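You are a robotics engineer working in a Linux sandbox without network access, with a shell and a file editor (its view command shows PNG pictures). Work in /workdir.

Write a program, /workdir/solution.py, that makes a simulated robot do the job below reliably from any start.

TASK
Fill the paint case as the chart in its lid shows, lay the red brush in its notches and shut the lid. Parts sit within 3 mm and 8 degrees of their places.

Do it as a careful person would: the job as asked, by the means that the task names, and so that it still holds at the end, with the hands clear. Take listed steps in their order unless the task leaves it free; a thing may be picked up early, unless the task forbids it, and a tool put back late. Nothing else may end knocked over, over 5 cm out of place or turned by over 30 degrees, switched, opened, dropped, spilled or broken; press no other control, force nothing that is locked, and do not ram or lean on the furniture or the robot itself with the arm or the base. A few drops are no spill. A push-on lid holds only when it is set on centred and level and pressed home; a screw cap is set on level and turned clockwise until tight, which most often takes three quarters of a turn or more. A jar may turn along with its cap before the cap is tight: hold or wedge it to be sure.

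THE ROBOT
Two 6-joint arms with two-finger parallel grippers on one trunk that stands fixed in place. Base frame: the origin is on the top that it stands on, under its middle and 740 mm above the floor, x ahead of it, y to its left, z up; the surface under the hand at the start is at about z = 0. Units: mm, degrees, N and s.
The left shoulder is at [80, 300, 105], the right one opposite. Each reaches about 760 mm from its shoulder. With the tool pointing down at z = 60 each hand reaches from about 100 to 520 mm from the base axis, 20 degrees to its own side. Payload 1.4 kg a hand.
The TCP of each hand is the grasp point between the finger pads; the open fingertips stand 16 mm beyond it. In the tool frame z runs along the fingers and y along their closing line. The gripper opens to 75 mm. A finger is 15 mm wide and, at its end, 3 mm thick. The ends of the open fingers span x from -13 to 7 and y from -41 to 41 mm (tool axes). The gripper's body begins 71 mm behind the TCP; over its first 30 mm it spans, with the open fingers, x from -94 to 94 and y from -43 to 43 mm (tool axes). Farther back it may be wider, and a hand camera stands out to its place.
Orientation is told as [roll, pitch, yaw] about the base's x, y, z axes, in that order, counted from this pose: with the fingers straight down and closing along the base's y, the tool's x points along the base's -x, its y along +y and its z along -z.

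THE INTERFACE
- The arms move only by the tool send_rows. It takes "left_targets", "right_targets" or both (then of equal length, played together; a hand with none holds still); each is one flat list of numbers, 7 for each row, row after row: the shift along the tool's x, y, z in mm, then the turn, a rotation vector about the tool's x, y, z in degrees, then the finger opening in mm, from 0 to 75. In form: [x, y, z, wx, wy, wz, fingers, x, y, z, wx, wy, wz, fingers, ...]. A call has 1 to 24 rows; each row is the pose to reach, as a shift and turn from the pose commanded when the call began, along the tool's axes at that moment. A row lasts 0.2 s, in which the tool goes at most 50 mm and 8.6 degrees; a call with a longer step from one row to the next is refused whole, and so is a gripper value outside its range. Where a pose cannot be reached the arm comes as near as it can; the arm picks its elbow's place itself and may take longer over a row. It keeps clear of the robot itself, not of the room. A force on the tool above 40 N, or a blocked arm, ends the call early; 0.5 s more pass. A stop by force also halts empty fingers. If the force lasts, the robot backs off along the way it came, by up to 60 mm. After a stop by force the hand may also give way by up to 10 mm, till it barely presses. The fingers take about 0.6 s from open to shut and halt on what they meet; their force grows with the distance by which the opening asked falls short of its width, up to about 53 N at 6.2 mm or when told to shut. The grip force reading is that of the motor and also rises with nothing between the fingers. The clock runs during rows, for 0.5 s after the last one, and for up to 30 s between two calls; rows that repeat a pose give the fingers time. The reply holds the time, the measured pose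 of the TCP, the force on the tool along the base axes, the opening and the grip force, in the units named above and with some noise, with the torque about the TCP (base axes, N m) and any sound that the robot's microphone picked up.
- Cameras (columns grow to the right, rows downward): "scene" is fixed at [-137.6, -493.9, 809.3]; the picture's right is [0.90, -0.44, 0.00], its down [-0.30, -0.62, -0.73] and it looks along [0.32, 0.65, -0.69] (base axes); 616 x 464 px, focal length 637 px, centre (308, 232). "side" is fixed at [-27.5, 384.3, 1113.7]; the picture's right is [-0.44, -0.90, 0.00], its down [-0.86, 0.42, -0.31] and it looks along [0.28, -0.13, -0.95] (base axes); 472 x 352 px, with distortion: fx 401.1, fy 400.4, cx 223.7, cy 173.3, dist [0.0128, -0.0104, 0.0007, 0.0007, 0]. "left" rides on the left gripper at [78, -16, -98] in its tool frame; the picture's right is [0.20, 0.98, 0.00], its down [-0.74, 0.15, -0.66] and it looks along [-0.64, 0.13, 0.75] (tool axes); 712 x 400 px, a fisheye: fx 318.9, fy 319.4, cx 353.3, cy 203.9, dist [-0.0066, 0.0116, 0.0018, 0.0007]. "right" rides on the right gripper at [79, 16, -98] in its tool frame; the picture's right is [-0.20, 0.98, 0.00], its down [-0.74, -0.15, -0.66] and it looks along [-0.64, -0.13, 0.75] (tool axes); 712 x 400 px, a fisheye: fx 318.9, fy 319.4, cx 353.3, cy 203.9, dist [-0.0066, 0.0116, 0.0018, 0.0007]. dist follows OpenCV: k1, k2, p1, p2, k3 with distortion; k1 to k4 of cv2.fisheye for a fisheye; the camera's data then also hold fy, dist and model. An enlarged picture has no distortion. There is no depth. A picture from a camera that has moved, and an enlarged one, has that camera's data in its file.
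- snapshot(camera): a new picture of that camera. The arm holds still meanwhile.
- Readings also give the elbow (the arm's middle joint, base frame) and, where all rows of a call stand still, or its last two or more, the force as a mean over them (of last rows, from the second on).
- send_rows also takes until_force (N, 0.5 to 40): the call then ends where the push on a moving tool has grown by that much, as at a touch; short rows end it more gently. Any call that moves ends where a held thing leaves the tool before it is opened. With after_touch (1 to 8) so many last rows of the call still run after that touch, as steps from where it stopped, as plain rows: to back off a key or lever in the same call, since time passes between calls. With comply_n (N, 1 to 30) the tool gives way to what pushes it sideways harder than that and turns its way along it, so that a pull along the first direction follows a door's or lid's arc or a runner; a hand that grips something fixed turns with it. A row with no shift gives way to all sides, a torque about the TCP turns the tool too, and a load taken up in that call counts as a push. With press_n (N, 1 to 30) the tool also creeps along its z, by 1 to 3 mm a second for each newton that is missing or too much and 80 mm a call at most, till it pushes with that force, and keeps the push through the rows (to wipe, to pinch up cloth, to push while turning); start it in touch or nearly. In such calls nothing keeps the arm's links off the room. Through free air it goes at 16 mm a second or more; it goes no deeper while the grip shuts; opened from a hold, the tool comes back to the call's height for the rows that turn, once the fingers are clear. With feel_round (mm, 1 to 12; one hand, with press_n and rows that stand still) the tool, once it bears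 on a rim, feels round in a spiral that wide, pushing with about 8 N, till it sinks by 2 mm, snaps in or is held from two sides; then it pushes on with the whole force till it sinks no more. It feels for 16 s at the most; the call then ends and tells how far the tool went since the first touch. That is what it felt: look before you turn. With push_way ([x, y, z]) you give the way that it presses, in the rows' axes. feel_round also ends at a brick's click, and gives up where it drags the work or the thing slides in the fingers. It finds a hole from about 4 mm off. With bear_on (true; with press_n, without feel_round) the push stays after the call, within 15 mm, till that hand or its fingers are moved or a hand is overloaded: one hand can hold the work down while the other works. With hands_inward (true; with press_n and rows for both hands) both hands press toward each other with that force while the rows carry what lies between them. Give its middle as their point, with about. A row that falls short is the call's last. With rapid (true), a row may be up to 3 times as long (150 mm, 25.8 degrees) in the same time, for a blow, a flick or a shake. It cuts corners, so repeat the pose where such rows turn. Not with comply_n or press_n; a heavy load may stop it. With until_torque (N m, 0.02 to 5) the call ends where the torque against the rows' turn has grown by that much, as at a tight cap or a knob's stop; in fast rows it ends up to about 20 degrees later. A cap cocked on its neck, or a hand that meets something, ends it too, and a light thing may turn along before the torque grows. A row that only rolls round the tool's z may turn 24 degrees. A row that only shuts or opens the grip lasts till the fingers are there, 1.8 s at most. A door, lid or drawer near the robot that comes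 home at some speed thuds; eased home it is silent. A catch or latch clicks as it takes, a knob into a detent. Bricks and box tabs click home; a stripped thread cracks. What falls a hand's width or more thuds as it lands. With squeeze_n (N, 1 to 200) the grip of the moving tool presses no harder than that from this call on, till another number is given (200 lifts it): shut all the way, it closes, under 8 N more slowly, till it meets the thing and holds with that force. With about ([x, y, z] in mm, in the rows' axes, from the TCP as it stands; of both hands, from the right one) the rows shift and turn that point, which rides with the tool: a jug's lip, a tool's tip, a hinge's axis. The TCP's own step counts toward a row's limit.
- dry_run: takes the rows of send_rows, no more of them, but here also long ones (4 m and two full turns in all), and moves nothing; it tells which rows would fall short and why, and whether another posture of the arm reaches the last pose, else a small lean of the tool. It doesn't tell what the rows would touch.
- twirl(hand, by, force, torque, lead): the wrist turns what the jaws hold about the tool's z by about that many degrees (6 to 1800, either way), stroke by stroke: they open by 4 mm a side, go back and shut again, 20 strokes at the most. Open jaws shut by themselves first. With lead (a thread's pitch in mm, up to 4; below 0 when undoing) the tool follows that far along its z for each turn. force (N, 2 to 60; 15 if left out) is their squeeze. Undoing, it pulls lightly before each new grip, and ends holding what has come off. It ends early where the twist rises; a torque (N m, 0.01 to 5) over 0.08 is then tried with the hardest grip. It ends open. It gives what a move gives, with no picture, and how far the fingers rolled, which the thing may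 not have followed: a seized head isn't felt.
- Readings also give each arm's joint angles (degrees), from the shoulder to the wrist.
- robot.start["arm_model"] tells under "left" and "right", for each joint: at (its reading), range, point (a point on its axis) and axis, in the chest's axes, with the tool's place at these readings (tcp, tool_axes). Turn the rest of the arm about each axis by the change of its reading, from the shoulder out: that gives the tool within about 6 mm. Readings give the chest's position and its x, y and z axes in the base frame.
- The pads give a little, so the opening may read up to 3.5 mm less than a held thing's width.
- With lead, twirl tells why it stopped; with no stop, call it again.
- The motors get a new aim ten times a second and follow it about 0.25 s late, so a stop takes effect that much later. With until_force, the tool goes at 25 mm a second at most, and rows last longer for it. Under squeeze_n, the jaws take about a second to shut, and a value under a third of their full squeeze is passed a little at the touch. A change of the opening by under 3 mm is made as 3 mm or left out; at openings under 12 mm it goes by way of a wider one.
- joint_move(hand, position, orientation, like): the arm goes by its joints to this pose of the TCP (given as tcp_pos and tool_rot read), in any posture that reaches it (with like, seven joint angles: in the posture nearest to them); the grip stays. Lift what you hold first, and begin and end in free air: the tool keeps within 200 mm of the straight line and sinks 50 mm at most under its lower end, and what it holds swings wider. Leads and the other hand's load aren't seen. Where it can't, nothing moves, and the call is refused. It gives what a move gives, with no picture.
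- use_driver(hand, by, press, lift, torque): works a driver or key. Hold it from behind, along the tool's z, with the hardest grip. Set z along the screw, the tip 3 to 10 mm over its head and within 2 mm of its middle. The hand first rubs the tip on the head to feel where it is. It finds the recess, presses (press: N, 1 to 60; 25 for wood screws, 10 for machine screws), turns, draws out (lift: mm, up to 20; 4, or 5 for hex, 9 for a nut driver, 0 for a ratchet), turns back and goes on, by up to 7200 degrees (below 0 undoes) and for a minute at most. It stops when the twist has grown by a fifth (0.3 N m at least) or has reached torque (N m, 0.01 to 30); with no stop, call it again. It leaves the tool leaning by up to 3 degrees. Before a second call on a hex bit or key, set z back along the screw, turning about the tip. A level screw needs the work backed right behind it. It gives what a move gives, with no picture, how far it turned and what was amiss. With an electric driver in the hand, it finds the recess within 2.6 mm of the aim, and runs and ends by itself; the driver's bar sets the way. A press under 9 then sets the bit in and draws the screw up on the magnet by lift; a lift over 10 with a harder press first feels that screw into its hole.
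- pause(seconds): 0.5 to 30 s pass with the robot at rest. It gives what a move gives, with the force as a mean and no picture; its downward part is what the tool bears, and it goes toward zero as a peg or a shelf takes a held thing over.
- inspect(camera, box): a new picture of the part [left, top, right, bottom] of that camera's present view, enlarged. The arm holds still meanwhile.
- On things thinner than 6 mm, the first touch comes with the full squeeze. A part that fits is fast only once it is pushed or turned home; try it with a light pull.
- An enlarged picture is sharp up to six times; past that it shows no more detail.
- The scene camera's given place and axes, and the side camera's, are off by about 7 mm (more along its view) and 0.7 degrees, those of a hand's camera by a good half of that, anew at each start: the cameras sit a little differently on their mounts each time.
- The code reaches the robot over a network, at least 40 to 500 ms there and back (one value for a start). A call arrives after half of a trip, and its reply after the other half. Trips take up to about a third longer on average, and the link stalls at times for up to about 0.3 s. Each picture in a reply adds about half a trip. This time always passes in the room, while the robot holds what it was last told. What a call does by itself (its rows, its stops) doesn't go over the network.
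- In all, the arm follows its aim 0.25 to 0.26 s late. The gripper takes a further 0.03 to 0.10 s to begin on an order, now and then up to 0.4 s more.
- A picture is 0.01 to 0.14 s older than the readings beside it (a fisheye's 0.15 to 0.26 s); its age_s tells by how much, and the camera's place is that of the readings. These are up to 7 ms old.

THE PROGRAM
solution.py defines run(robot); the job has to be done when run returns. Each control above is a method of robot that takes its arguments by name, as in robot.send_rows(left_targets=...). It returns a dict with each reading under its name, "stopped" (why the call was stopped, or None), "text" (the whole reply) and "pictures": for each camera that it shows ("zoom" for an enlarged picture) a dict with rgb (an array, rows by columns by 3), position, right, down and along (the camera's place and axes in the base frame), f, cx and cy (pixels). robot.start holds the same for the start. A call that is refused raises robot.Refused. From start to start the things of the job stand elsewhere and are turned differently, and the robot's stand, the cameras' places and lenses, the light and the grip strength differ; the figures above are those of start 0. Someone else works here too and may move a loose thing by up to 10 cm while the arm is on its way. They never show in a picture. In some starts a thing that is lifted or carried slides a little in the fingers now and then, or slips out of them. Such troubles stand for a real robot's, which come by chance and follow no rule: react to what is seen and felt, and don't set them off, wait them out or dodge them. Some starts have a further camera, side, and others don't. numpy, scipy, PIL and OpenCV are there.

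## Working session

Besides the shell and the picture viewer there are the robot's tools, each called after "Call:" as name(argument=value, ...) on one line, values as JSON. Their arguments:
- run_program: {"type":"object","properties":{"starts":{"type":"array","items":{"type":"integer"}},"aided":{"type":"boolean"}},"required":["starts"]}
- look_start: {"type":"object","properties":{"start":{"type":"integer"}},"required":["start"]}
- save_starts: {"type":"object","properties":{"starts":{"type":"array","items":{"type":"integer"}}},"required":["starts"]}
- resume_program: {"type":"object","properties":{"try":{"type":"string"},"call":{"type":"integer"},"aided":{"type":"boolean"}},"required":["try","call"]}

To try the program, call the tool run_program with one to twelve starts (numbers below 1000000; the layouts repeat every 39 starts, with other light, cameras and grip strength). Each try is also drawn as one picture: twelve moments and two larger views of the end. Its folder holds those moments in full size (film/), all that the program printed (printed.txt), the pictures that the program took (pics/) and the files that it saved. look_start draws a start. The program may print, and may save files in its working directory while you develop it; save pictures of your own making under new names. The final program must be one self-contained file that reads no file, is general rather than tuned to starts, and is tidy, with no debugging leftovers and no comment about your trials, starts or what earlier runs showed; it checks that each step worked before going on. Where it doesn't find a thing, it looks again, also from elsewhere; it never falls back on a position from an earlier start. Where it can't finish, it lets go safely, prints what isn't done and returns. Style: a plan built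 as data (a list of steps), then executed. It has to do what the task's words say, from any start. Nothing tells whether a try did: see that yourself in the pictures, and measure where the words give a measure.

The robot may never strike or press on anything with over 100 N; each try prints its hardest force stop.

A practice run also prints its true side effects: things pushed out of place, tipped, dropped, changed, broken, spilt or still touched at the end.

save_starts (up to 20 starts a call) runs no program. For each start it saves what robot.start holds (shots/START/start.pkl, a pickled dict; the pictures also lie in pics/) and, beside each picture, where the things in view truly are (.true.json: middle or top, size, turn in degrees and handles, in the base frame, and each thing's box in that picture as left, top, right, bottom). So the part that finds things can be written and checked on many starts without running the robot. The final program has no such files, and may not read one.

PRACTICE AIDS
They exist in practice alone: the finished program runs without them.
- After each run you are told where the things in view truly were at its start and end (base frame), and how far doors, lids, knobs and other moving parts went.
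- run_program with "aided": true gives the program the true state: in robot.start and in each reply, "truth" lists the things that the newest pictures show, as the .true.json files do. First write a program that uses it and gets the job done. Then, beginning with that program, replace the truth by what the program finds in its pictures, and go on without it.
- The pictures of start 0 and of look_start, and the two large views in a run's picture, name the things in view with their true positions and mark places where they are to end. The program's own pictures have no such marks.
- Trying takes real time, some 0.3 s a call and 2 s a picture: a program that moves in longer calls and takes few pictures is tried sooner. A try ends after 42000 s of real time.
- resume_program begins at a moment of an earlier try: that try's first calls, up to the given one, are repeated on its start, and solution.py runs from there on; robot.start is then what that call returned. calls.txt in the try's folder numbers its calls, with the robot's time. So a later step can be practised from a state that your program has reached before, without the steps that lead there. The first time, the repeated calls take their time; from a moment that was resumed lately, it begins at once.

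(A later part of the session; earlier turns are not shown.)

```bash
cd /workdir; cat src/64_lid.py src/70_survey.py
```

```text
# ---------------------------------------------------------------------------
# Turning the lid
# ---------------------------------------------------------------------------

OVERLAP, PLAY, LET_DOWN = 17.0, 9.0, -4.0


def fork_frame(x, flip, slope, slant, angle):
    """The tool frame, in the case's, and the opening that put the lid's edge between the fingers.

    The fingers point along a lid of the angle slope, turned sideways by slant. Over the last degrees the
    lower one stays above the case's rim and slides out from under the lid; angles below 0 draw it on.
    """
    edge = apply(lid_frame(HERE, max(angle, 0)), (x, -LID_LENGTH, LID_INNER))
    axes = frame(rot(0, -slope), edge)
    skew, thick = np.radians(slope - max(angle, 0)), LID_OUTER - LID_INNER
    lean = max(0.1, -np.tan(skew))
    play = min(PLAY, 11 / lean)
    depth = max(OVERLAP, 12 + play * lean) + thick * max(0.0, -np.sin(skew))
    outer = play + max(thick * np.cos(skew), thick / np.cos(skew) + depth * np.tan(skew))
    inner = max(min(0.0, depth * np.tan(skew)) - PLAY * ramp(angle, 80, LID_OPEN), outer - 3 - OPEN)
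    opening, tip = min(OPEN, outer - inner), apply(axes, (0, depth, inner))
    if tip[2] < TRAY_Z + 4:
        tip[1:] = edge[1] + (edge[2] - TRAY_Z - 4) / np.tan(np.radians(slope)) + 3 * min(angle, 0), TRAY_Z + 4
    r = axes[:3, :3] @ rot(2, slant) @ rot(0, -90) @ rot(2, 90 + 90 * flip)
    return frame(r, tip + axes[:3, 2] * opening / 2) @ shift(z=-TIP_Z), opening


@dataclass
class Fork:
    """A way to turn the lid with its edge loosely between the open fingers, so that it can neither fall nor slam.

    first and last are the fingers' slope and slant with the lid open and at the angle end.
    """
    arm: Arm
    x: float
    flip: int
    first: np.ndarray
    last: np.ndarray
    end: float

    def at(self, angle):
        slope, slant = self.last + (self.first - self.last) * ramp(angle, max(self.end, 0), LID_OPEN)
        return fork_frame(self.x, self.flip, slope, slant, angle)

    def sweep(self, case, start, end, step):
        angles = np.linspace(start, end, int(abs(end - start) / step) + 2)
        tools, openings = zip(*map(self.at, angles))
        return angles, case @ np.array(tools), np.array(openings)

    def drawn_back(self, case, angle, distance):
        slope = self.first[0] if angle == LID_OPEN else self.last[0]
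        return case @ shift(*rot(0, -slope) @ (0, -distance, 0)) @ self.at(angle)[0]


def lid_shell(case, angle):
    """The lid as a hollow tray with its tab."""
    lid, (x, y) = lid_frame(case, max(angle, 0)), (CASE_HALF[0], -LID_LENGTH)
    return [block(lid, low, high) for low, high in (
        ((-x, y, 13), (x, 0, LID_OUTER)), ((-x, y, LID_INNER), (x, y + 7, LID_OUTER)),
        ((-x, y, LID_INNER), (7 - x, 0, LID_OUTER)), ((x - 7, y, LID_INNER), (x, 0, LID_OUTER)),
        ((-19, y - 13, 8), (19, y, LID_OUTER + 1)))]


def rate_fork_frames(rig, arm, space, angle, tools, openings):
    """How well a hand can stand at these frames with the lid at the angle; -inf if not at all."""
    room = space.room(tools)
    gaps = np.full(len(tools), -99.0)
    gaps[room > 4] = space.gaps(shift(z=8 * (angle < 20)) @ tools[room > 4])
    for k in np.flatnonzero(gaps > 2):
        gaps[k] = min(gaps[k], 8 + Space(arm, lid_shell(rig.scene.case, angle), openings[k]).gaps(tools[k])[0])
    return np.where(gaps > 2, np.minimum(gaps, 12) + 0.4 * np.minimum(room, 14), -np.inf)


def ways_to_fork(rig, end, sides=tuple(SIDE)):
    """Forks that can turn the lid from open to the angle, best first."""
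    scene, found = rig.scene, []
    slants = np.arange(-60, 61, 15)
    starts = grid((47, 55, 65, 75, 88, 100, 112), slants)
    ends = grid([slope for slope in (30, 37, 45, 55, 65, 75) if abs(slope - max(end, 0)) <= 55], slants)
    for side in sides:
        arm, mate = rig.arms[side], rig.arms[other(side)]
        space = Space(arm, scene.low_blocks() + [scene.table], OPEN, None, mate.balls(rig.berth(mate)))

        def best(x, flip, options, angle):
            tools, openings = zip(*(fork_frame(x, flip, *option, angle) for option in options))
            tools = scene.case @ np.array(tools)
            ratings = rate_fork_frames(rig, arm, space, angle, tools, openings) - 2 * space.dislike(tools)
            ratings -= 0.06 * np.abs(options[:, 1]) + 0.002 * np.maximum(np.abs(options[:, 0] - angle) - 15, 0) ** 2
            return [(ratings[k], options[k]) for k in np.argsort(-ratings)[:2] if ratings[k] > -np.inf]

        for x, flip in itertools.product((-104, -90, 90, 104) + (-50, 50) * (end > 20), (-1, 1)):
            firsts = best(x, flip, starts, LID_OPEN)
            for (a, first), (b, last) in itertools.product(firsts, best(x, flip, ends, end) if firsts else []):
                fork = Fork(arm, x, flip, first, last, end)
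                stops = [(LID_OPEN, fork.drawn_back(scene.case, LID_OPEN, 40), OPEN),
                         *list(zip(*fork.sweep(scene.case, LID_OPEN, end, 14)))[1:-1]]
                worst = min(rate_fork_frames(rig, arm, space, angle, tool[None], [opening])[0] for angle, tool, opening in stops)
                if worst > -np.inf:
                    found.append((a + b + worst, fork))
                    break
    return [fork for _, fork in sorted(found, key=lambda pair: -pair[0])]


def take_lid(rig, fork):
    """Put the fingers round the open lid's edge and ease it forward."""
    arm, scene, case = fork.arm, rig.scene, rig.scene.case
    rig.park(rig.arms[other(arm.side)])
    rig.travel(arm, fork.drawn_back(case, LID_OPEN, 40), OPEN, wary=True)
    rig.glance(arm)
    if shifted(case, scene.case):
        raise Moved("the case")
    arm.follow([fork.drawn_back(scene.case, LID_OPEN, distance) for distance in (33, 16, 0)], [OPEN] * 3, 1)
    turn_lid(rig, fork, 95.0)
    if not feels_lid(arm):
        arm.spoilt.append(scene.case @ fork.at(LID_OPEN)[0])
        raise Setback("the lid is not between the fingers")
    turn_lid(rig, fork, fork.end)


def turn_lid(rig, fork, angle):
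    arm, scene = fork.arm, rig.scene
    angles, tools, openings = fork.sweep(scene.case, scene.lid, angle, 2.0)
    reached = -1
    try:
        arm.follow(tools, openings, 10)
    except Setback:
        reached = np.argmin(norm(tools[:, :3, 3] - arm.tool[:3, 3]))
        raise
    finally:
        arm.at_lid, scene.lid = tools[reached], max(angles[reached], 0)


def feels_lid(arm):
    """Whether the lid is between the fingers."""
    opening = arm.opening
    arm.move(opening=0, squeeze_n=4)
    width = arm.width
    arm.move(opening=opening)
    dbg('lid width', width)  #D
    return width > 8


def leave_lid_open(rig, fork):
    arm, scene = fork.arm, rig.scene
    if arm.at_lid is not None:
        try:
            turn_lid(rig, fork, LID_OPEN)
        finally:
            arm.at_lid, scene.lid = None, LID_OPEN
        arm.move([fork.drawn_back(scene.case, LID_OPEN, distance) for distance in (0, 40)], OPEN)
        rig.glance(arm)


def imagine_held_lid(rig, fork, question):
    """The answer to a question about the scene, if the lid were held by this fork."""
    fork.arm.at_lid, rig.scene.lid = rig.scene.case @ fork.at(fork.end)[0], fork.end
    try:
        return question()
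    finally:
        fork.arm.at_lid, rig.scene.lid = None, LID_OPEN


def best_hold(rig, parts):
    """The fork that leaves the other hand the best grips on parts behind the lid, or None."""
    def grips_left(fork, makeshift):
        return imagine_held_lid(rig, fork, lambda: [max(20 + best_grip(rig, part, makeshift), 0) for part in parts])

    forks = [(0.03 * angle - 0.4 * rank, fork) for side, angle in itertools.product(SIDE, (55.0, 30.0))
             for rank, fork in enumerate(ways_to_fork(rig, angle, [side]))]
    best, best_rating = None, 0.0
    for makeshift in (False, True):
        for liking, fork in forks:
            grips = grips_left(fork, makeshift) if liking > 0 or not makeshift else [0]
            if any(grips) and sum(grips) + liking > best_rating:
                best, best_rating = fork, sum(grips) + liking
        if best_rating > 21 * len(parts):
            break
    return best


# ---------------------------------------------------------------------------
# The steps of the job
# ---------------------------------------------------------------------------

def note_first_pictures(rig):
    for picture in rig.fixed.values():
        rig.scene.take_in(rig.hide_robot(picture))
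    for arm in rig.arms.values():
        rig.scene.take_in(rig.hide_robot(arm.adopt(rig.robot.start["pictures"][arm.side]), arm), arm)


def raise_hands(rig):
    """Lift both hands above the height of any open lid."""
    for arm in rig.arms.values():
        space = Space(arm, [], OPEN)
        bearing, radius, _, heading = space.coordinates(arm.aim)[:4]
        arm.move(space.tools([(bearing, radius, 205, heading, -20, 0), (bearing, 220, 205, 0, -25, 0)]), OPEN, pace=3)
    rig.scan_fixed()


def find_the_case(rig):
    rig.search(lambda: rig.scene.case is not None, 5)


def read_the_chart(rig):
    scene = rig.scene
    for _ in range(4):
        unread = [k for k, readings in enumerate(scene.swatches) if not readings]
        if unread:
            lid = lid_frame(scene.case, LID_OPEN)
            tray = apply(scene.case, grid(np.linspace(-100, 100, 4), (-40, 40), (TRAY_Z + 1,)))
            places = np.vstack([apply(lid, SWATCHES[unread] * (1, 1, 0) + (0, 0, LID_INNER - 1)), tray])
            normals = np.vstack([np.tile(-lid[:3, 2], (len(unread), 1)), np.tile((0, 0, 1), (len(tray), 1))])
            rig.view(places, np.r_[np.full(len(unread), 8 / len(unread)), np.ones(len(tray))], normals)


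def sight_the_case(rig):
    """Once both hands have seen the case, they agree on where things are."""
    tray = apply(rig.scene.case, grid(np.linspace(-110, 110, 6), (-60, 0, 60), (TRAY_Z + 1,)))
    for side in [*SIDE] * 2:
        if side not in rig.reckoning.sighted:
            rig.view(tray, np.ones(len(tray)), least=4, sides=[side])


def find_the_parts(rig):
    rig.search(rig.scene.complete, 10)


def look_round(rig, centres, views):
    """Look at what counts as an obstacle near these places only because it has not been seen."""
    table, places = rig.scene.table, Table.CELLS[::4, ::4]
    nearness = ramp(norm(places[:, :, None] - np.array(centres) * (1, 1, 0)).min(-1), 300, 120)
    for _ in range(views):
        weights = nearness * (table.distance(places) < 0) * ramp(table.unseen[::4, ::4], 0.2, 0.8)
        if weights.sum() < 10 or not rig.view(places[weights > 0], weights[weights > 0], least=8):
            break


def round_the_lid(scene):
    return list(apply(scene.case, grid((-120, 0, 120), (-60, 150), (0,))))


def find_the_room(rig):
    look_round(rig, round_the_lid(rig.scene) + [part.pose[:3, 3] for part in rig.scene.lying()], 5)


def beside_lid(scene, pose):
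    return near_lid(scene, pose) and not scene.in_case(pose)


def is_trapped(rig, part):
    """Whether a part lies near the lid, where no hand can get at it."""
    return (part.pose is not None and beside_lid(rig.scene, part.pose)
            and best_grip(rig, part) < 0 and best_grip(rig, part, makeshift=True) < 2)


def clear_behind_lid(rig, trapped=None):
    """One hand holds the lid forward while the other looks behind it and fetches out what lies there."""
    scene = rig.scene
    behind = apply(scene.case, grid(np.linspace(-110, 110, 8), (112, 135, 160), (8,)))
    trapped = trapped or [pan for pan in scene.assignment().values() if is_trapped(rig, pan)]
    all_found = scene.complete()
    if all_found and not trapped:
        return
    spot = behind[np.argmax(scene.table.at(scene.table.unseen, behind) - 0.002 * norm(behind - behind.mean(0)))]
    fork = best_hold(rig, trapped or [Pan(flat(*spot[:2], yaw_of(scene.case)), 0.0)])
    if fork is None:
        look_round(rig, round_the_lid(scene), 3)
        raise Awkward("the lid cannot be held aside")
    helper = rig.arms[other(fork.arm.side)]
    try:
        take_lid(rig, fork)
        if not all_found:
            rig.view(behind, np.ones(len(behind)))
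        for part in trapped + [pan for pan in scene.pans if pan not in trapped and under_lid(scene.case, pan.pose)]:
            if part in scene.lying() and (move := move_aside(rig, part)):
                put_aside(rig, part, move)
    finally:
        with suppress(Setback):
            steady(rig, helper)
            rig.park(helper)
        leave_lid_open(rig, fork)
    if any(is_trapped(rig, part) for part in trapped):
        raise Awkward("something is still out of reach behind the lid")


def under_lid(case, pose):
    x, y, _ = apply(inv(case), pose[:3, 3])
    return abs(x) < CASE_HALF[0] + 10 and 0 < y - HINGE[1] < 110


def fetch(rig, wanted, goals):
    """Get the part that wanted() names into a hand that can bring it to a goal (in the case's frame)."""
    scene = rig.scene
    for arm in rig.arms.values():
        if arm.load and arm.load.part is wanted() and arm.load.setbacks < 2:
            return arm
        if arm.load:
            set_down(rig, arm)
    rig.look_where_it_fell()
    for stray in [pan for pan in scene.pans if pan is not wanted() and scene.in_case(pan.pose)]:
        if move := move_aside(rig, stray):
            put_aside(rig, stray, move)
    if wanted() is None:
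        rig.look_again(wanted)
    if wanted() is None:
        clear_behind_lid(rig)
    for n in range(5):
        if wanted() and best_grip(rig, wanted()) < 4:
            look_round(rig, [wanted().pose[:3, 3]], 2)
        if wanted() and n == 0 and is_trapped(rig, wanted()):
            with suppress(Awkward):
                clear_behind_lid(rig, [wanted()])
        part = wanted()
        if part is None:
            break
        direct = None if part.tumbled else best_move(rig, part, scene.case @ goals)
        aside = None if direct and direct.rating > 0 else move_aside(rig, part, scene.case @ goals)
        if aside:
            put_aside(rig, part, aside)
        elif direct:
            pick(rig, part, direct, lambda: wanted() is part)
            return direct.arm
        elif n > 0 and beside_lid(scene, part.pose):
            clear_behind_lid(rig, [part])
        else:
            round_it = part.pose[:3, 3] + grid(np.linspace(-120, 120, 7), np.linspace(-120, 120, 7), (0,))
            rig.view(round_it, 0.1 + scene.table.at(scene.table.unseen, round_it))
    raise Setback("it is not found, or no hand can take it")


def is_in_after_all(rig, well):
    """Take a second look at a pan that is at its well but was not seen to sit there."""
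    pan, seat = rig.scene.assignment().get(well), rig.scene.case @ SEATS[well]
    off = inv(seat) @ pan.pose if pan in rig.scene.lying() else shift(z=np.inf)
    if norm(off[:3, 3]) < 9 and tilt_of(off) < 12 and abs(wrap(yaw_of(off), 180)) < 6:
        arm = rig.view(apply(seat, [(0, 0, PAN[2])]), np.ones(1), near=160, square=0.9)
        with suppress(Setback):
            arm and confirm_seat(rig, arm, pan, well)
    return well in rig.scene.filled


def fill_well(rig, well):
    if not is_in_after_all(rig, well):
        seat_pan(rig, fetch(rig, lambda: rig.scene.assignment().get(well), well_goals(well)), well)


def lay_the_brush(rig):
    lay_in_notches(rig, fetch(rig, lambda: rig.scene.brush, BRUSH_GOALS))


def ease_lid_down(rig):
    """Turn the lid as far down as a hand can follow it, and slip the fingers off."""
    scene = rig.scene
    fork = next((fork for end in (LET_DOWN, 15.0, 35.0, 60.0) for fork in ways_to_fork(rig, end)), None)
    if fork is None:
        look_round(rig, round_the_lid(scene), 3)
        raise Setback("no hand can turn the lid")
    arm = fork.arm
    try:
        take_lid(rig, fork)
    except Setback:
        if scene.lid > 20:
            leave_lid_open(rig, fork)
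            raise
    arm.at_lid, scene.lid = None, 0.0
    away = fork.drawn_back(scene.case, fork.end, 30)
    arm.move([away, raised(rig, arm, away, OPEN, (40.0, 20.0, 0.0))], OPEN, pace=0.8)


def shut_the_lid(rig):
    scene = rig.scene
    if scene.lid > 0:
        ease_lid_down(rig)
    top = apply(scene.case, loop(*CASE_HALF, HINGE[2] + LID_OUTER + 1, 30))
    rig.view(top, np.ones(len(top)))


def withdraw(rig):
    for arm in rig.arms.values():
        if arm.load:
            set_down(rig, arm)
        rig.park(arm)


def steady(rig, arm):
    """After a setback: note whether the hand still holds its part, lift it clear and look round."""
    if arm.load and arm.width < arm.load.width - 4:
        rig.scene.lose(arm.load.part, arm.tool @ arm.load.held)
        arm.load = None
    if arm.tool[2, 3] < 60:
        arm.move(raised(rig, arm, arm.tool, arm.width, (70 - arm.tool[2, 3], 25.0, 12.0)),
                 None if arm.load else max(arm.opening, arm.width + 4))
        rig.glance(arm)


# ---------------------------------------------------------------------------
# The plan
# ---------------------------------------------------------------------------

@dataclass
class Step:
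    """do(rig) is tried till done(scene) holds. A step without done only prepares others, and may be given up."""
    name: str
    do: object
    done: object = None
    tries: int = 3


PLAN = [
    Step("note what the first pictures show", note_first_pictures),
    Step("raise the hands", raise_hands),
    Step("find the case", find_the_case, lambda scene: scene.case is not None),
    Step("let both hands sight the case", sight_the_case),
    Step("read the chart", read_the_chart, lambda scene: all(scene.swatches)),
    Step("find the pans and the brush", find_the_parts),
    Step("see how much room there is", find_the_room),
    Step("fetch out pans from behind the lid", clear_behind_lid),
    *(Step(f"fill well {k % 6 + 1} of the {('back', 'front')[k // 6]} row", partial(fill_well, well=k),
           lambda scene, k=k: k in scene.filled, tries=7) for k in range(len(WELLS))),
    Step("lay the brush in its notches", lay_the_brush, lambda scene: scene.brush_laid, tries=7),
    Step("shut the lid", shut_the_lid, lambda scene: scene.seen_shut, tries=5),
]


def attempt(rig, step):
    """Try a step once. Gives what went wrong, or None; the hands are then clear of the work again."""
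    try:
        return step.do(rig)
    except Exception as setback:
        print(f"{step.name}: {setback}")
        isinstance(setback, Setback) or dbg('!!CRASH', __import__('traceback').format_exc())  #D
        for arm in rig.arms.values():
            if arm.load:
                arm.load.setbacks += 1 + isinstance(setback, Awkward)
            if arm.tool[2, 3] < 90 and (arm.load and arm.load.setbacks > 1 or not isinstance(setback, Moved)):
                arm.spoilt.append(arm.tool)
            with suppress(Exception):
                steady(rig, arm)
        with suppress(Exception):
            rig.look_where_it_fell()
        return setback


def execute(rig, plan):
    """Always work at the first step that is not done, be it one that has come undone. Gives those left."""
    tries, through = {step.name: step.tries for step in plan}, set()
    while left := [step for step in plan if not (step.done(rig.scene) if step.done else step.name in through)]:
        step = left[0]
        if tries[step.name] <= 0:
            break
        setback = attempt(rig, step)
        tries[step.name] -= 0.4 if isinstance(setback, Moved) else 1
        if setback is None or tries[step.name] <= 0:
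            through.add(step.name)
    return left


def run(robot):
    rig = Rig(robot)
    left = [step.name for step in execute(rig, PLAN) if step.done]
    print("Not done: " + "; ".join(left) if left else "The case is filled, the brush laid in and the lid shut.")
    execute(rig, [Step("draw the hands back", withdraw)])
```

```bash
cd /workdir; cat src/47_find.py; cat dev/harness.py dev/ed.py dev/allfake.sh
```

```text
# ---------------------------------------------------------------------------
# Finding things in a picture
# ---------------------------------------------------------------------------

NEAR_STAGES = [moves(15, 3, 4, 2), moves(2, 1, 1, 1)]
FINE_STAGES = [moves(4, 4, 3, 3), moves(3, 1, 2, 1)]
ON_TABLE = (9, 9, 4, 3, 3, 6)
TABLE_SHADE, RIM_SHADE, PAINT_SHEEN, PAPER = 0.74, 1.15, 0.06, (1.02, 0.92, 0.86)
CLOSE = 3.2
LEANS = from_vector([(0, 0, 0, x, y, 0) for x, y in ((0, 0), (16, 0), (-16, 0), (0, 16), (0, -16))])


def reaches(picture, pose, slack):
    """Ever shorter search lengths (pixels) for a thing whose guess may be slack mm off."""
    first = max(3.0, slack * picture.sharpness(pose[:3, 3]))
    return (*np.geomspace(first, 2, 2 + int(2.2 * np.log(first / 2))), 2)


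def level_frames(points, yaws=(0,)):
    return frame(rot(2, np.asarray(yaws, float))[None], np.asarray(points)[:, None]).reshape(-1, 4, 4)


def peaks(poses, values, least, apart, most):
    """The best poses that score at least so much and lie well apart."""
    values, best = values.copy(), []
    while len(best) < most and len(values) and values.max() >= least:
        best.append(poses[values.argmax()])
        values[norm(poses[:, :2, 3] - best[-1][:2, 3]) < apart] = -np.inf
    return best


def scored(score, poses, batch=3000):
    return np.concatenate([score(poses[k:k + batch]) for k in range(0, len(poses), batch)] + [[]])


def fit_case(picture, guess, filled, lid, slack=3.0):
    """The case's fit near a guess, or None if the picture does not bear it out."""
    fit = fit_edges(picture, guess, lambda eye: case_edges(filled, lid, eye), reaches(picture, guess, slack), [9] * 6)
    if fit.share < 0.62 or fit.found < 70 or tilt_of(fit.pose) > 9 or abs(fit.pose[2, 3]) > 30:
        return None
    thing, solids = tray_marks(filled), CASE_SOLID + lid_blocks(HERE, lid) + seated_blocks(filled, 1.0)
    thing = thing[(thing[:, 3] != WOOD) | (unit(picture.eye(fit.pose) - thing[:, :3])[:, 2] > 0.5)]
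    return fit if match(picture, fit.pose[None], thing, solids, 0.15)[0] > 0.45 else None


def find_case(picture, guesses, stages, filled, lid):
    """Search for the case from a set of level guesses."""
    thing, solids = tray_marks(filled), CASE_SOLID + lid_blocks(HERE, lid)[:1]
    thing = thing[in_sight(thing[:, :3], picture.eye(guesses[len(guesses) // 2]), seated_blocks(filled, 0.5))]

    def score(poses):
        return likeness(picture, poses, thing, solids)[0]

    if len(guesses) > 300:
        guesses = guesses[np.argsort(scored(lambda poses: likeness(picture, poses, thing[::5])[0], guesses))[-300:]]
    starts = [*seek(score, guesses, stages, 4), *guesses[:len(guesses) == 1]]
    fits = [fit_case(picture, pose, filled, lid, 5.0) for pose in starts]
    return max(filter(None, fits), key=lambda fit: fit.found * fit.share, default=None)


def fit_pan(picture, guess, slack=3.0, spread=ON_TABLE):
    """A pan's fit near a guess, or None. White paint shows no edge, so it is also tried without."""
    for painted, least in ((True, 0.62), (False, 0.7)):
        fit = fit_edges(picture, guess, partial(pan_edges, painted=painted), reaches(picture, guess, slack), spread)
        if fit.share > least and fit.found > 22:
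            return fit
    return None


def find_pans(picture, places):
    """Fits of the pans that stand upright on the table at any of these places."""
    def score(poses):
        return match(picture, poses, PAN_MARKS, PAN_SOLID)

    places = places[picture.shows(picture.pixels(places), 0) & (picture.sharpness(places) > 0.42)]
    poses = level_frames(places)
    poses = poses[scored(lambda some: match(picture, some, BLOB_CORE), poses) > 0.5]
    poses = poses[scored(lambda some: match(picture, some, BLOB_RING), poses) > 0.45]
    poses = level_frames(poses[:, :3, 3], range(0, 180, 20))
    fits = []
    for pose in peaks(poses, scored(score, poses), 0.42, 26, 24):
        pose = seek(score, pose, [moves(3, 1.5, 12, 4)])[0]
        in_view = picture.shows(picture.pixels(apply(pose, loop(12, 18, PAN[2], 4)))).mean() > 0.7
        fit = fit_pan(picture, pose, 4.0) if in_view and score(pose[None])[0] > 0.52 else None
        if fit and score(fit.pose[None])[0] > 0.55:
            fits.append(fit)
    return fits


def even_patches(picture):
    """The pixels of each patch of even colour that is about as big as a face of a pan, and not bare table."""
    logs = np.log(cv2.GaussianBlur(picture.rgb, (0, 0), 1.0) + 10)
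    slope = np.hypot(cv2.Sobel(logs, -1, 1, 0), cv2.Sobel(logs, -1, 0, 1)).max(-1) / 8
    for limit in (0.008, 0.016, 0.032):
        even = np.uint8((slope < limit) & (picture.hidden == 0))
        _, labels, stats, middles = cv2.connectedComponentsWithStats(even, connectivity=4)
        sharpness = picture.sharpness(picture.on_plane(middles, 20.0))
        areas = stats[:, cv2.CC_STAT_AREA] / sharpness ** 2
        for k in np.flatnonzero((areas > 80) & (areas < 1500) & (sharpness > 0.8)):
            pixels = np.argwhere(labels == k)[:, ::-1]
            if picture.sample(pixels, picture.kinds[GREEN]).mean() < 0.7:
                yield pixels


def fallen_guesses(picture, support):
    """Frames of pans, any way up, whose upper faces would match a patch. support(point) is the height under them."""
    guesses = []
    for pixels in even_patches(picture):
        for stance in STANCES:
            size, middle = np.abs(stance[:3, :3]) @ PAN, picture.on_plane(pixels.mean(0), 20.0)
            floor = support(middle)
            if floor is None:
                break
            points = picture.on_plane(pixels, floor + size[2])
            centre, sides, angle = cv2.minAreaRect(np.float32(points[:, :2]))
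            for yaw, seen in ((angle, sides), (angle + 90, sides[::-1])):
                short_by = size[:2] - seen - 2 / picture.sharpness(middle)
                guess = flat(*centre, yaw, floor) @ stance
                if np.abs(short_by - 2).max() < 5 and all(np.abs(guess - other).max() > 1 or norm(
                        guess[:3, 3] - other[:3, 3]) > 3 for other in guesses):
                    guesses.append(guess)
    return guesses


def faces_match(picture, pose, colour):
    """The share of a pan's faces that is evenly white, or of the paint's colour where that should be."""
    eye, good, whole = picture.eye(pose) - PAN_MIDDLE, 0.0, 1e-9
    for normal in np.vstack([np.eye(3), -np.eye(3)]):
        slant = unit(eye - normal * PAN / 2) @ normal
        pixels = picture.pixels(apply(pose, PAN_MIDDLE + grid(*(
            [side * size / 2] if side else np.linspace(2.2 - size / 2, size / 2 - 2.2, int(size / 2.5))
            for side, size in zip(normal, PAN)))))
        rgb = picture.sample(pixels[picture.shows(pixels)]) + 3
        if slant > 0.1 and len(rgb):
            green, warm = tints(rgb)
            like = (np.abs(green - 0.05) < 0.24) & (np.abs(warm - 0.2) < 0.42)
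            if normal[2] == 1:
                like = colour_gap(rgb * colour.sum() / rgb.sum(1, keepdims=True), colour) < 4
            good += slant * np.sum(like & (norm(np.log(rgb / np.median(rgb, 0))) < 0.4))
            whole += slant * len(rgb)
    return good / whole


def rate_fallen_pan(picture, guess, colour):
    """How much a pan of this colour, posed about so, is borne out by the picture; and its fit."""
    edges = partial(pan_edges, painted=not is_white(colour))
    fit = fit_edges(picture, guess, edges, reaches(picture, guess, 3.5), (10, 10, 10, 8, 8, 8))
    if fit.share < 0.6 or fit.found < 50:
        return 0.0, fit
    paint = pan_colour(picture, fit.pose) if stance_of(fit.pose) == UPRIGHT else None
    like = paint is None or colour_gap(paint, colour) < 4.5
    return like * fit.share * faces_match(picture, fit.pose, colour) ** 2, fit


def find_fallen_pans(picture, support, colour):
    """Rated fits of the pans that lie or lean any way up and may be of this colour, best first.

    Which way up a pan is shows only if its paint faces clearly toward the camera, which is surest, or away from it.
    """
    found = []
    for guess in fallen_guesses(picture, support):
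        middle = shift(*apply(guess, PAN_MIDDLE))
        for lean in middle @ LEANS @ inv(middle) @ guess:
            rating, fit = rate_fallen_pan(picture, lean, colour)
            facing = unit(picture.eye(fit.pose) - PAN_MIDDLE)[2]
            found += [(rating + 0.15 * (facing > 0), fit)] if rating and abs(facing) > 0.2 else []
    return sorted(found, key=lambda rated: -rated[0])


def find_lodged_pan(picture, case, seat):
    """The frame, in the case's, of a pan in or on the rim of a well, or None."""
    def edges(guess, painted):
        def above_tray(eye):
            rows = pan_edges(eye, painted)
            return rows[apply(guess, rows[:, :3])[:, 2] > TRAY_Z + 3]
        return above_tray

    leans = [(0, 0, 0, 0, 0, 0), (0, 0, 5, 0, 0, 0)] + [v for s in (1, -1) for v in (
        (0, 0, 2.5, 8 * s, 0, 0), (0, 0, 2.5, 0, 12 * s, 0))]
    for painted in (True, False):
        fits = [fit_edges(picture, case @ guess, edges(guess, painted), reaches(picture, case @ guess, 1.5),
                          (2, 2, 2, 3, 3, 3)) for guess in seat @ from_vector(leans)]
        best = max(fits, key=lambda fit: fit.share + 0.08 * (fit is fits[0]))
        if best.share > 0.6 and best.found > 15:
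            return inv(case) @ best.pose
    return None


def sits(pan, seat):
    off = inv(seat) @ pan
    return norm(off[:2, 3]) < 2.6 and off[2, 3] < 1.8 and tilt_of(off) < 5


def fit_brush(picture, guess, slack=4.0, height_spread=2.0):
    spread = (9, 9, height_spread, 0.1, height_spread / 2, 6)
    fit = fit_edges(picture, guess, brush_edges, np.repeat(reaches(picture, guess, slack), 2), spread)
    return fit if fit.share > 0.58 and fit.found > 20 else None


def find_brush(picture, height):
    """The fit of a brush that lies level at about this height, or None."""
    def score(poses):
        return match(picture, poses, BRUSH_MARKS, least=0.8)

    places = picture.on_plane(np.argwhere((picture.kinds[RED] > 0.7) & (picture.hidden == 0))[:, ::-1], height)
    places = np.unique(np.round(places[picture.sharpness(places) > 0.42] / (5, 5, 0.5)) * (5, 5, 0.5), axis=0)
    poses, fits = level_frames(places, range(0, 360, 6)) @ shift((BRUSH_HALF - FERRULE[0]) / 2), []
    for pose in peaks(poses, scored(score, poses), 0.45, 60, 2):
        for guess in (pose, pose @ flat(FERRULE[0] - BRUSH_HALF, 0, 180)):
            fit = fit_brush(picture, seek(score, guess, [moves(5, 1, 4, 1)])[0])
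            fits += [(score(fit.pose[None])[0] + fit.share, fit)] if fit else []
    rating, fit = max(fits, key=lambda rated: rated[0], default=(0, None))
    return fit if rating > 1.35 else None


def green_beside(picture, brush):
    """The share of bare table on both sides of a brush."""
    pixels = picture.pixels(apply(level(brush), grid(np.linspace(-70, 70, 8), (-35, 35), (0,))))
    return picture.sample(pixels, picture.kinds[GREEN]).mean()


def find_shut_case(picture, guess):
    """The fit of the case with its lid down, or None."""
    guess = seek(lambda poses: likeness(picture, poses, SHUT_MARKS)[0], guess, [moves(40, 4, 9, 3), moves(3, 1, 2, 1)])[0]
    fit = fit_edges(picture, guess, shut_edges, reaches(picture, guess, 6), (9, 9, 2, 1, 1, 5))
    covered = match(picture, fit.pose[None], SHUT_MARKS[SHUT_MARKS[:, 3] == WOOD], least=0.3)[0] > 0.7
    return fit if covered and fit.share > 0.65 and fit.found > 30 and tilt_of(fit.pose) < 3 else None


def colour_at(picture, points, least=0.5):
    """The median colour at those of the points that the picture shows, if enough of them."""
    pixels = picture.pixels(points)
    shown = picture.shows(pixels)
    return np.median(picture.sample(pixels[shown]), 0) if shown.mean() >= least else None


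def pan_colour(picture, pose):
    """The paint's colour as it would be on white paper, judged by the pan's white rim or else by the table round it."""
    paint = colour_at(picture, apply(pose, grid(np.linspace(-6, 6, 5), np.linspace(-11, 11, 7), (PAN[2],))))
    if picture.sharpness(pose[:3, 3]) > CLOSE:
        rim = picture.pixels(apply(pose, loop(11.2, 17.2, PAINT_Z[0], 1)))
        rim = picture.sample(rim[picture.shows(rim)])
        return None if paint is None or len(rim) < 40 else paint / np.percentile(rim[:, 1], 70) * RIM_SHADE - PAINT_SHEEN
    pixels = picture.pixels(apply(level(pose), np.vstack([loop(12 + d, 18 + d, 0, 5) for d in (10, 18)])))
    pixels = pixels[picture.shows(pixels) & (picture.sample(pixels, picture.kinds[GREEN]) > 0.7)]
    if paint is None or len(pixels) < 8:
        return None
    return paint / np.percentile(picture.sample(pixels)[:, 1], 65) * TABLE_SHADE - PAINT_SHEEN


def swatch_colour(picture, case, k):
    """A swatch's colour against that of the paper beside it."""
    swatch = lid_frame(case, LID_OPEN) @ shift(*SWATCHES[k])
    if unit(picture.eye(swatch))[2] > -0.4:
        return None
    ink = colour_at(picture, apply(swatch, grid(np.linspace(-7, 7, 5), np.linspace(-11, 11, 7), (0,))), 0.7)
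    paper = colour_at(picture, apply(swatch, grid((-17.5, 17.5), np.linspace(-12, 12, 7), (0,))))
    if ink is None or paper is None or abs(tints(paper)[0]) > 0.2 or paper[1] < 50:
        return None
    return ink / paper * PAPER


# ---- development harness (not part of the solution) ----
import pickle, time, traceback, sys
np.set_printoptions(precision=1, suppress=True, linewidth=200)
class Proxy:
    def __init__(s, robot):
        s._r = robot; s.Refused = robot.Refused; s.log = []; s.npic = 0; s.t0 = time.time(); s.clock = 0; s.inside = 0
        s.start = robot.start
        if 'left' not in s.start.get('pictures', {}):
            s.start = dict(robot.send_rows(left_targets=[0, 0, 0, 0, 0, 0, 75] * 5, right_targets=[0, 0, 0, 0, 0, 0, 75] * 5)); pics = {}
            for c in ('scene', 'side', 'left', 'right'):
                with suppress(robot.Refused): pics.update(robot.snapshot(camera=c)['pictures'])
            s.start['pictures'] = pics
        s._note('start', {}, s.start)
    def _note(s, name, kw, r):
        s.log.append((name, kw, {k: ({c: {a: b for a, b in p.items() if a != 'rgb'} for c, p in v.items()} if k == 'pictures' else v) for k, v in r.items() if k != 'text' or r.get('stopped')}))
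        s.npic += bool(r.get('pictures')); s.clock = r.get('clock', s.clock)
        if r.get('truth') and r.get('pictures'): s.now = r['truth']
        if r.get('stopped'): dbg('STOP', name, r['stopped'][:200])
        for l in r.get('text', '').split('\n'):
            if 'sound' in l or 'heard' in l: dbg('SOUND', l[:150])
    def __getattr__(s, name):
        def call(**kw):
            t = time.time(); r = getattr(s._r, name)(**kw); s.inside += time.time() - t; s._note(name, kw, r); return r
        return call
PX = None; DBG = []; DEPTH = [0]
def dbg(*a):
    DBG.append('[%d p%d t%d] ' % ((len(PX.log) - 1, PX.npic - 1, PX.clock) if PX else (0, 0, 0)) + ' ' * DEPTH[0] + ' '.join(str(x) for x in a))
    if globals().get('LIVE'): print(DBG[-1])
def wrapm(cls, name, after):
    f = getattr(cls, name) if not isinstance(cls, dict) else cls[name]
    def g(*a, **k):
        r = f(*a, **k); after(r, *a, **k); return r
    if isinstance(cls, dict): cls[name] = g
    else: setattr(cls, name, g)
def short(x):
    if isinstance(x, np.ndarray) and x.shape == (4, 4): return '(%.0f %.0f %.0f y%.0f t%.0f)' % (*x[:3, 3], yaw_of(x), min(tilt_of(x), 180 - tilt_of(x)))
    if isinstance(x, Arm): return x.side
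    if isinstance(x, (Pan, Brush)): return x.NAME + short(x.pose)
    if isinstance(x, Move): return 'Move(%.1f %s w%.0f %s ->%s)' % (x.rating, x.arm.side, x.grip.width, short(x.grip.tool), short(x.goal))
    if isinstance(x, Fork): return 'Fork(%s)' % ' '.join(short(v) for v in vars(x).values())
    if isinstance(x, Step): return x.name
    if isinstance(x, (int, str, bool)) or x is None: return str(x)
    if isinstance(x, float): return '%.1f' % x
    if isinstance(x, (list, tuple)): return '[%s%s]' % (' '.join(short(v) for v in x[:2]), ' +%d' % (len(x) - 2) if len(x) > 2 else '')
    return ''
def trace(cls, name):
    if name not in (cls if isinstance(cls, dict) else vars(cls)): return
    f = getattr(cls, name) if not isinstance(cls, dict) else cls[name]
    def g(*a, **k):
        dbg(name, *filter(None, [short(v) for v in (*a, *k.values())])); DEPTH[0] += 1; t = time.process_time(); n = len(DBG)
        try:
            r = f(*a, **k)
            note = ('= ' + short(r) if r is not None else '') + (' (%.0fs cpu)' % (time.process_time() - t) if time.process_time() - t > 3 and len(DBG) == n else '')
            if len(DBG) == n: DBG[-1] += ' ' + note
            elif r is not None and short(r): dbg(note)
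            return r
        except Exception as e:
            if not getattr(e, 'told', 0): dbg('!!', type(e).__name__, e); e.told = 1
            raise
        finally: DEPTH[0] -= 1
    if isinstance(cls, dict): cls[name] = g
    else: setattr(cls, name, g)
def terr(pose, name):
    T = [t for t in getattr(PX, 'now', []) if t['name'] == name]
    if pose is None or not T: return None
    t = min(T, key=lambda t: norm(pose[:2, 3] - t['centre'][:2]))
    return int(norm(pose[:2, 3] - t['centre'][:2])), int(round(wrap(yaw_of(pose) - t['yaw'], 180 if name == 'paint pan' else 360)))
def _took(r, sc, picture, arm=None):
    dbg('pic', arm.side if arm else 'fixed', 'case', None if r is None else ('%.2f' % r.share, terr(r.pose, 'paint case')), 'pans', len(sc.pans), 'as', len(sc.assignment()), 'chart', sum(map(bool, sc.swatches)), 'brush', terr(sc.brush.pose, 'watercolour brush') if sc.brush is not None else '-', arm.offsets if arm else '')
wrapm(Scene, 'take_in', _took)
for _n in ('attempt pick set_down put_aside seat_pan confirm_seat confirm_brush lay_in_notches move_aside clear_behind_lid best_hold look_round ease_lid_down take_lid turn_lid leave_lid_open steady let_go is_in_after_all ' + globals().get('MORE', '')).split(): trace(globals(), _n)
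for _n in 'view look_again scan_fixed travel look_where_it_fell'.split(): trace(Rig, _n)
wrapm(Rig, '__init__', lambda r, rig, robot: globals().__setitem__('RIG', rig))
_run = run
def run(robot):
    global PX
    PX = Proxy(robot)
    try: _run(PX)
    except Exception: traceback.print_exc(file=sys.stdout); dbg(traceback.format_exc())
    finally:
        print('calls', len(PX.log), 'pics', PX.npic, 'clock', PX.clock, 'real %.0f' % (time.time() - PX.t0), 'robot %.0f' % PX.inside)
        if not globals().get('LIVE'):
            pickle.dump(PX.log, open('log.pkl', 'wb')); open('dbg.txt', 'w').write('\n'.join(DBG) + '\n')
"""from ed import sub; sub(old, new): replaces in whichever src file (or the given path) holds old"""
import glob
def sub(*a,count=1):
    old,new=a[-2:]
    files=[a[0]] if len(a)==3 and a[0].startswith('/') else sorted(glob.glob('/workdir/src/*.py'))
    n=sum(open(p).read().count(old) for p in files)
    assert n==count,(n,old[:80])
    for p in files:
        s=open(p).read()
        if old in s: open(p,'w').write(s.replace(old,new))
#!/bin/bash
cd /workdir/dev; export OMP_NUM_THREADS=1 OPENBLAS_NUM_THREADS=1
python fake.py "$@" $(seq 0 2 38) > /tmp/a.txt 2>&1 & python fake.py "$@" $(seq 1 2 38) > /tmp/b.txt 2>&1; wait
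```

```bash
cd /workdir; cat src/55_scene.py; cat dev/at.py dev/f.sh
```

```text
# ---------------------------------------------------------------------------
# What is known of the things
# ---------------------------------------------------------------------------

UNLIKE, BOUNCE = 6.5, 220.0


class Scene:
    """The things on the table, kept up to date from each wide picture."""

    def __init__(self, trodden):
        self.table, self.trodden = Table(), trodden
        self.case, self.case_doubt, self.lid, self.seen_shut = None, np.inf, LID_OPEN, False
        self.swatches = [[] for _ in WELLS]
        self.pans, self.filled, self.fallen, self.missed = [], {}, None, None
        self.brush, self.rest, self.brush_height, self.brush_laid = None, None, REST_Z, False

    def lid_blocks(self):
        return [] if self.case is None else lid_blocks(self.case, self.lid)

    def lying(self):
        """The loose parts that no hand holds."""
        return [part for part in self.pans + [self.brush] if part and part.pose is not None]

    def in_case(self, pose):
        return self.case is not None and (np.abs(apply(inv(self.case), pose[:3, 3])[:2]) < CASE_HALF).all()

    def low_blocks(self, without=None):
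        boxes = [part.block(part.pose) for part in self.lying() if part is not without]
        if self.case is not None:
            boxes += case_blocks(self.case) + notch_blocks(self.case)
            boxes += [pan_block(self.case @ SEATS[k]) for k in self.filled]
        return boxes + ([] if self.rest is None else rest_blocks(self.rest))

    def obstacles(self, without=None):
        """Till the case is found, its lid may stand anywhere."""
        lid = self.lid_blocks() or [block(HERE, (170, -900, 0), (900, 900, 175))]
        return self.low_blocks(without) + lid + [self.table]

    def complete(self):
        return self.brush and len(self.assignment()) + len(self.filled) == len(WELLS)

    def take_in(self, picture, arm=None):
        """Bring everything up to date from a wide picture. Gives the case's fit in it, or None."""
        case = self.track_case(picture, arm)
        self.track_pans(picture, arm)
        self.track_brush(picture)
        self.table.add(picture, self.lid_blocks())
        self.update_table()
        return case

    def update_table(self):
        lid = [] if self.case is None else lid_blocks(self.case, LID_OPEN)[:1]
        self.table.update(self.low_blocks() + lid + self.trodden + FOOT_PLATES)

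    def track_case(self, picture, arm):
        """Find the case in a picture, near where it was if that is known. Gives the fit or None."""
        if self.case is None:
            self.table.add(picture, [])
            places = Table.CELLS[::2, ::2][cv2.erode(np.uint8(~self.table.bare), disc(11))[::2, ::2] > 0]
            places = places[picture.shows(picture.pixels(places)) & (picture.sharpness(places) > 0.42)]
            places = places[(norm(places - (350, 0, 0)) < 420) & (places[:, 0] > 130)]
            guesses = level_frames(places, range(0, 360, 6))
            fit = find_case(picture, guesses, FINE_STAGES, self.filled, self.lid) if len(places) else None
        elif self.lid == 0:
            fit = find_shut_case(picture, self.case)
            self.seen_shut |= fit is not None
            if fit is None and find_case(picture, self.case[None], NEAR_STAGES, self.filled, LID_OPEN):
                self.lid = LID_OPEN
            return fit
        else:
            fit = self.refind_case(picture)
        if fit is None:
            return None
        if arm:
            arm.learn(picture, fit, is_case=True)
        doubt = picture.doubt(fit.pose[:3, 3])
        trust, slack = (8, 1.5 * doubt) if arm else (0, 25 + doubt)
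        if self.case is None or doubt < self.case_doubt + trust or norm(fit.pose[:2, 3] - self.case[:2, 3]) > slack:
            self.place_case(arm.reckoning.case if arm else fit.pose, doubt)
        for k, readings in enumerate(self.swatches if self.lid == LID_OPEN else []):
            colour = swatch_colour(picture, fit.pose, k)
            if colour is not None:
                readings.append((picture.sharpness(fit.pose[:3, 3]), colour))
        return fit

    def place_case(self, pose, doubt):
        """Parts that lie in the case go along with it; no pan can stand on the table there."""
        case = level(pose)
        for part in self.lying():
            if self.in_case(part.pose):
                part.pose = case @ inv(self.case) @ part.pose
        self.case, self.case_doubt = case, doubt
        self.pans = [pan for pan in self.pans if not (pan.stands and self.in_case(pan.pose))]

    def take_up(self, part):
        part.pose = None
        self.brush_height = BRUSH_RADIUS if part is self.brush else self.brush_height

    def seat(self, pan, well):
        self.pans.remove(pan)
        self.filled[well] = pan

    def unseat(self, well, pose):
        """Count a well's pan as loose again; pose is in the case's frame."""
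        self.pans.append(self.filled.pop(well))
        self.pans[-1].pose, self.pans[-1].doubt = self.case @ pose, 15.0

    def lose(self, part, pose):
        """Count a part as fallen near this pose, so that it is looked for."""
        self.pans = [pan for pan in self.pans if pan is not part]
        self.brush = None if part is self.brush else self.brush
        self.fallen, part.pose = part, pose
        self.table.unseen[norm(Table.CELLS[..., :2] - pose[:2, 3]) < 90] = 1.0

    def near_fall(self, point):
        return isinstance(self.fallen, Pan) and norm(point[:2] - self.fallen.pose[:2, 3]) < BOUNCE

    def track_fallen_pan(self, picture, least):
        """Take the fallen pan back if the picture shows it with so high a rating."""
        known = [pan.pose for pan in self.pans if pan.pose is not None] + list(self.case @ SEATS[list(self.filled)])
        middles = apply(np.reshape(known, (-1, 4, 4)), [PAN_MIDDLE]).reshape(-1, 3)
        eye, pan = picture.pose[:3, 3], self.fallen

        def support(point):
            if self.near_fall(point) and in_sight(point, eye, self.lid_blocks()):
                return TRAY_Z if self.in_case(shift(*point)) else 0.0
            return None

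        for rating, fit in find_fallen_pans(picture, support, pan.colour):
            pose = self.brought_to_rest(fit.pose, eye)
            dbg('fallen? %.2f' % rating, short(fit.pose), short(pose)) if rating > least - 0.1 else None  #D
            if rating > least and pose is not None and (norm(middles - apply(pose, PAN_MIDDLE)) > 13).all() and (
                    not self.is_a_well(pose)):
                self.fallen, pan.pose, pan.doubt = None, pose, 15.0
                self.pans.append(pan)
                return

    def is_a_well(self, pose):
        """An empty well looks much like a pan that lies upside down."""
        off = inv(self.case @ SEATS) @ pose
        return (stance_of(pose) == UPSIDE_DOWN and abs(wrap(yaw_of(off[0]), 180)) < 6
                and norm(off[:, :2, 3]).min() < 12)

    def brought_to_rest(self, pose, eye):
        """A pan's frame, moved along the line of sight to where it lies on something; None if that is far off."""
        poses = frame(p=np.arange(-14, 23)[:, None] * unit(pose[:3, 3] - eye)) @ pose
        points = apply(poses, grid(*np.linspace(-0.4, 0.4, 5) * PAN[:, None]) + PAN_MIDDLE)
        boxes = case_blocks(self.case) + notch_blocks(self.case) + ([] if self.rest is None else rest_blocks(self.rest))
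        boxes += [pan_block(self.case @ SEATS[k]) for k in self.filled]
        sunk = np.min([points[..., 2]] + [box.distance(points) for box in boxes], (0, 2)) < 1.5
        pose = poses[sunk.argmax()]
        if sunk[0] or not sunk.any():
            return None
        lying = Pan.on_table(pose)
        clear = min(box.distance(apply(lying, Pan.BALLS[:, :3])).min() for box in boxes) > 2
        return lying if clear else pose

    def refind_case(self, picture):
        tray = apply(self.case, grid(np.linspace(-110, 110, 7), (-60, -14, 42), (TRAY_Z,)))
        if (picture.shows(picture.pixels(tray)) & in_sight(tray, picture.pose[:3, 3], self.lid_blocks())).sum() < 4:
            return None
        near = find_case(picture, self.case[None], NEAR_STAGES, self.filled, self.lid)
        if near and near.share > 0.78:
            return near
        far = find_case(picture, self.case @ moves(120, 7, 30, 5), FINE_STAGES, self.filled, self.lid)
        return max(filter(None, (near, far)), key=lambda fit: fit.found * fit.share, default=None)

    def track_pans(self, picture, arm):
        """Merge the pans in a picture with the known ones; forget those in whose place it shows bare table."""
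        places = Table.CELLS[40:-20, 30:-30].reshape(-1, 3)
        taken = [] if self.case is None else [block(self.case, (*np.negative(CASE_HALF), 0), (*CASE_HALF, 1), 8)]
        for box in taken + [pan_block(pan.pose, 14) for pan in self.pans if pan.pose is not None and not pan.stands]:
            places = places[box.distance(places) > 0]
        sightings, now = [], max((pan.seen for pan in self.pans), default=0) + 1
        for fit in find_pans(picture, places):
            colour, doubt = pan_colour(picture, fit.pose), picture.doubt(fit.pose[:3, 3])
            if colour is not None and doubt < 45:
                sightings.append(Pan(level(fit.pose), doubt, [(picture.sharpness(fit.pose[:3, 3]), colour)], now))
        lying = [pan for pan in self.pans if pan.stands]
        costs = np.array([[norm(new.pose[:2, 3] - old.pose[:2, 3]) / (12 + new.doubt + old.doubt)
                           + colour_gap(new.colour, old.colour) / 5 for old in lying] for new in sightings])
        costs = np.minimum(costs.reshape(len(sightings), len(lying)), 1.4)
        pairs = [(sightings[i], lying[j]) for i, j in zip(*linear_sum_assignment(costs)) if costs[i, j] < 1.4]
        for new, old in pairs:
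            old.readings, old.seen = old.readings + new.readings, now
            if new.doubt < old.doubt + 3 or norm(new.pose[:2, 3] - old.pose[:2, 3]) > 5 + new.doubt + old.doubt:
                old.pose, old.doubt = new.pose, new.doubt
        met = [pan for pair in pairs for pan in pair]
        self.pans = [pan for pan in self.pans if pan in met or pan not in lying or not self.gone(picture, pan)]
        self.pans += [pan for pan in sightings if pan not in met and not self.near_fall(pan.pose[:3, 3])]

    @staticmethod
    def gone(picture, part):
        """Whether the picture shows bare table all over where a part should be."""
        place = part.pose[:3, 3] * (1, 1, 0)
        reach = 1 + picture.doubt(place) / 2
        pixels = picture.pixels(place + grid((-reach, 0, reach), (-reach, 0, reach), (8,)))
        return (picture.sharpness(place) > 0.6 and picture.shows(pixels, 12).all()
                and picture.sample(pixels, picture.kinds[GREEN]).mean() > 0.85)

    def track_brush(self, picture):
        """The brush is taken to lie on its rest till a hand has had it."""
        known = self.brush
        if self.brush_laid or known and known.pose is None:
            return
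        fit = find_brush(picture, self.brush_height)
        if fit is None or not self.in_case(fit.pose) and green_beside(picture, fit.pose) < 0.15:
            self.brush = None if known and self.gone(picture, known) else known
            return
        pose = picture.at_height(fit.pose, LAID_Z if self.in_case(fit.pose) else self.brush_height)
        doubt = picture.doubt(pose[:3, 3])
        whole = picture.shows(picture.pixels(apply(pose, [(x, 0, 0) for x in (-BRUSH_HALF, *FERRULE)]))).all()
        if known is None or norm(pose[:2, 3] - known.pose[:2, 3]) > (15 + 2 * doubt if whole else 70) or (
                whole and doubt < known.doubt + 3):
            self.brush, self.fallen = known or Brush(pose, doubt), None if isinstance(self.fallen, Brush) else self.fallen
            self.brush.pose, self.brush.doubt = pose, doubt
            self.rest = level(pose) if pose[2, 3] == REST_Z else self.rest

    def assignment(self):
        """For each empty well whose colour has been found, the pan; of two alike, the one seen last."""
        wells = [k for k, readings in enumerate(self.swatches) if readings]
        if not wells or not self.pans:
            return {}
        chart = np.array([best_colour(self.swatches[k], 1.0) for k in wells])
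        gaps = np.array([pan.unlike(chart) for pan in self.pans])
        fitting = (gaps < np.minimum(gaps.min(1, keepdims=True) + 2, UNLIKE)) & [k not in self.filled for k in wells]
        ages = np.array([[np.mean([pan.seen < mate.seen for mate in self.pans])] for pan in self.pans])
        pairs = zip(*linear_sum_assignment(np.where(fitting, gaps ** 2 + 12 * ages, UNLIKE ** 2 + 12)))
        return {wells[j]: self.pans[i] for i, j in pairs if fitting[i, j]}

    def hiding_places(self):
        """Points on the table where something may still lie unseen, each with how likely that is."""
        weight = self.table.unseen * ~self.table.under(self.low_blocks() + FOOT_PLATES, 10)
        weight = cv2.erode(weight, disc(2))[::4, ::4]
        places = Table.CELLS[::4, ::4] + (0, 0, 8)
        middle = (330, 0, 0) if self.case is None else self.case[:3, 3]
        weight = weight * ramp(norm(places - middle), 620, 380)
        weight *= ramp(np.minimum(*(norm(places - arm_base(side)) for side in SIDE)), 760, 640)
        weight *= np.where(self.table.at(self.table.to_edge, places) > 0, 1.0, 0.15)
        return places[weight > 0.01], weight[weight > 0.01]
from lib import *
from replay import load, full
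_L={}
def at(run,k,side,offsets=None):
    """(arm, picture) at call k, with the mount from the first pictures"""
    L=_L.setdefault(run,None) or load(run); _L[run]=L
    class R: start=full(L[0][2])
    arm=Arm(R,side,Reckoning())
    if offsets is not None: arm.reckoning.state[Reckoning.SLOTS[side]]=offsets
    j=k
    while side+'_tcp_pos' not in L[j][2]: j-=1
    arm.take_readings(L[j][2]); arm.sent=arm.read
    data=list(full(L[k][2])['pictures'].values())[0]
    return arm,arm.adopt(data)
#!/bin/bash
# f.sh RUN k0 k1 [width]: dbg lines without the pic lines' tails
awk -F'[][ ]' -v A=$2 -v B=$3 '{k=$2+0} (k>=A&&k<=B)' /workdir/runs/$1*/dbg.txt|grep '^\['|grep -vE '= (left|right)$|steady (left|right) *$| travel |pic fixed'|sed -E 's/ chart 12 brush.*//; s/ p[0-9]+ t[0-9]+\]/]/'|cut -c1-${4:-140}
```

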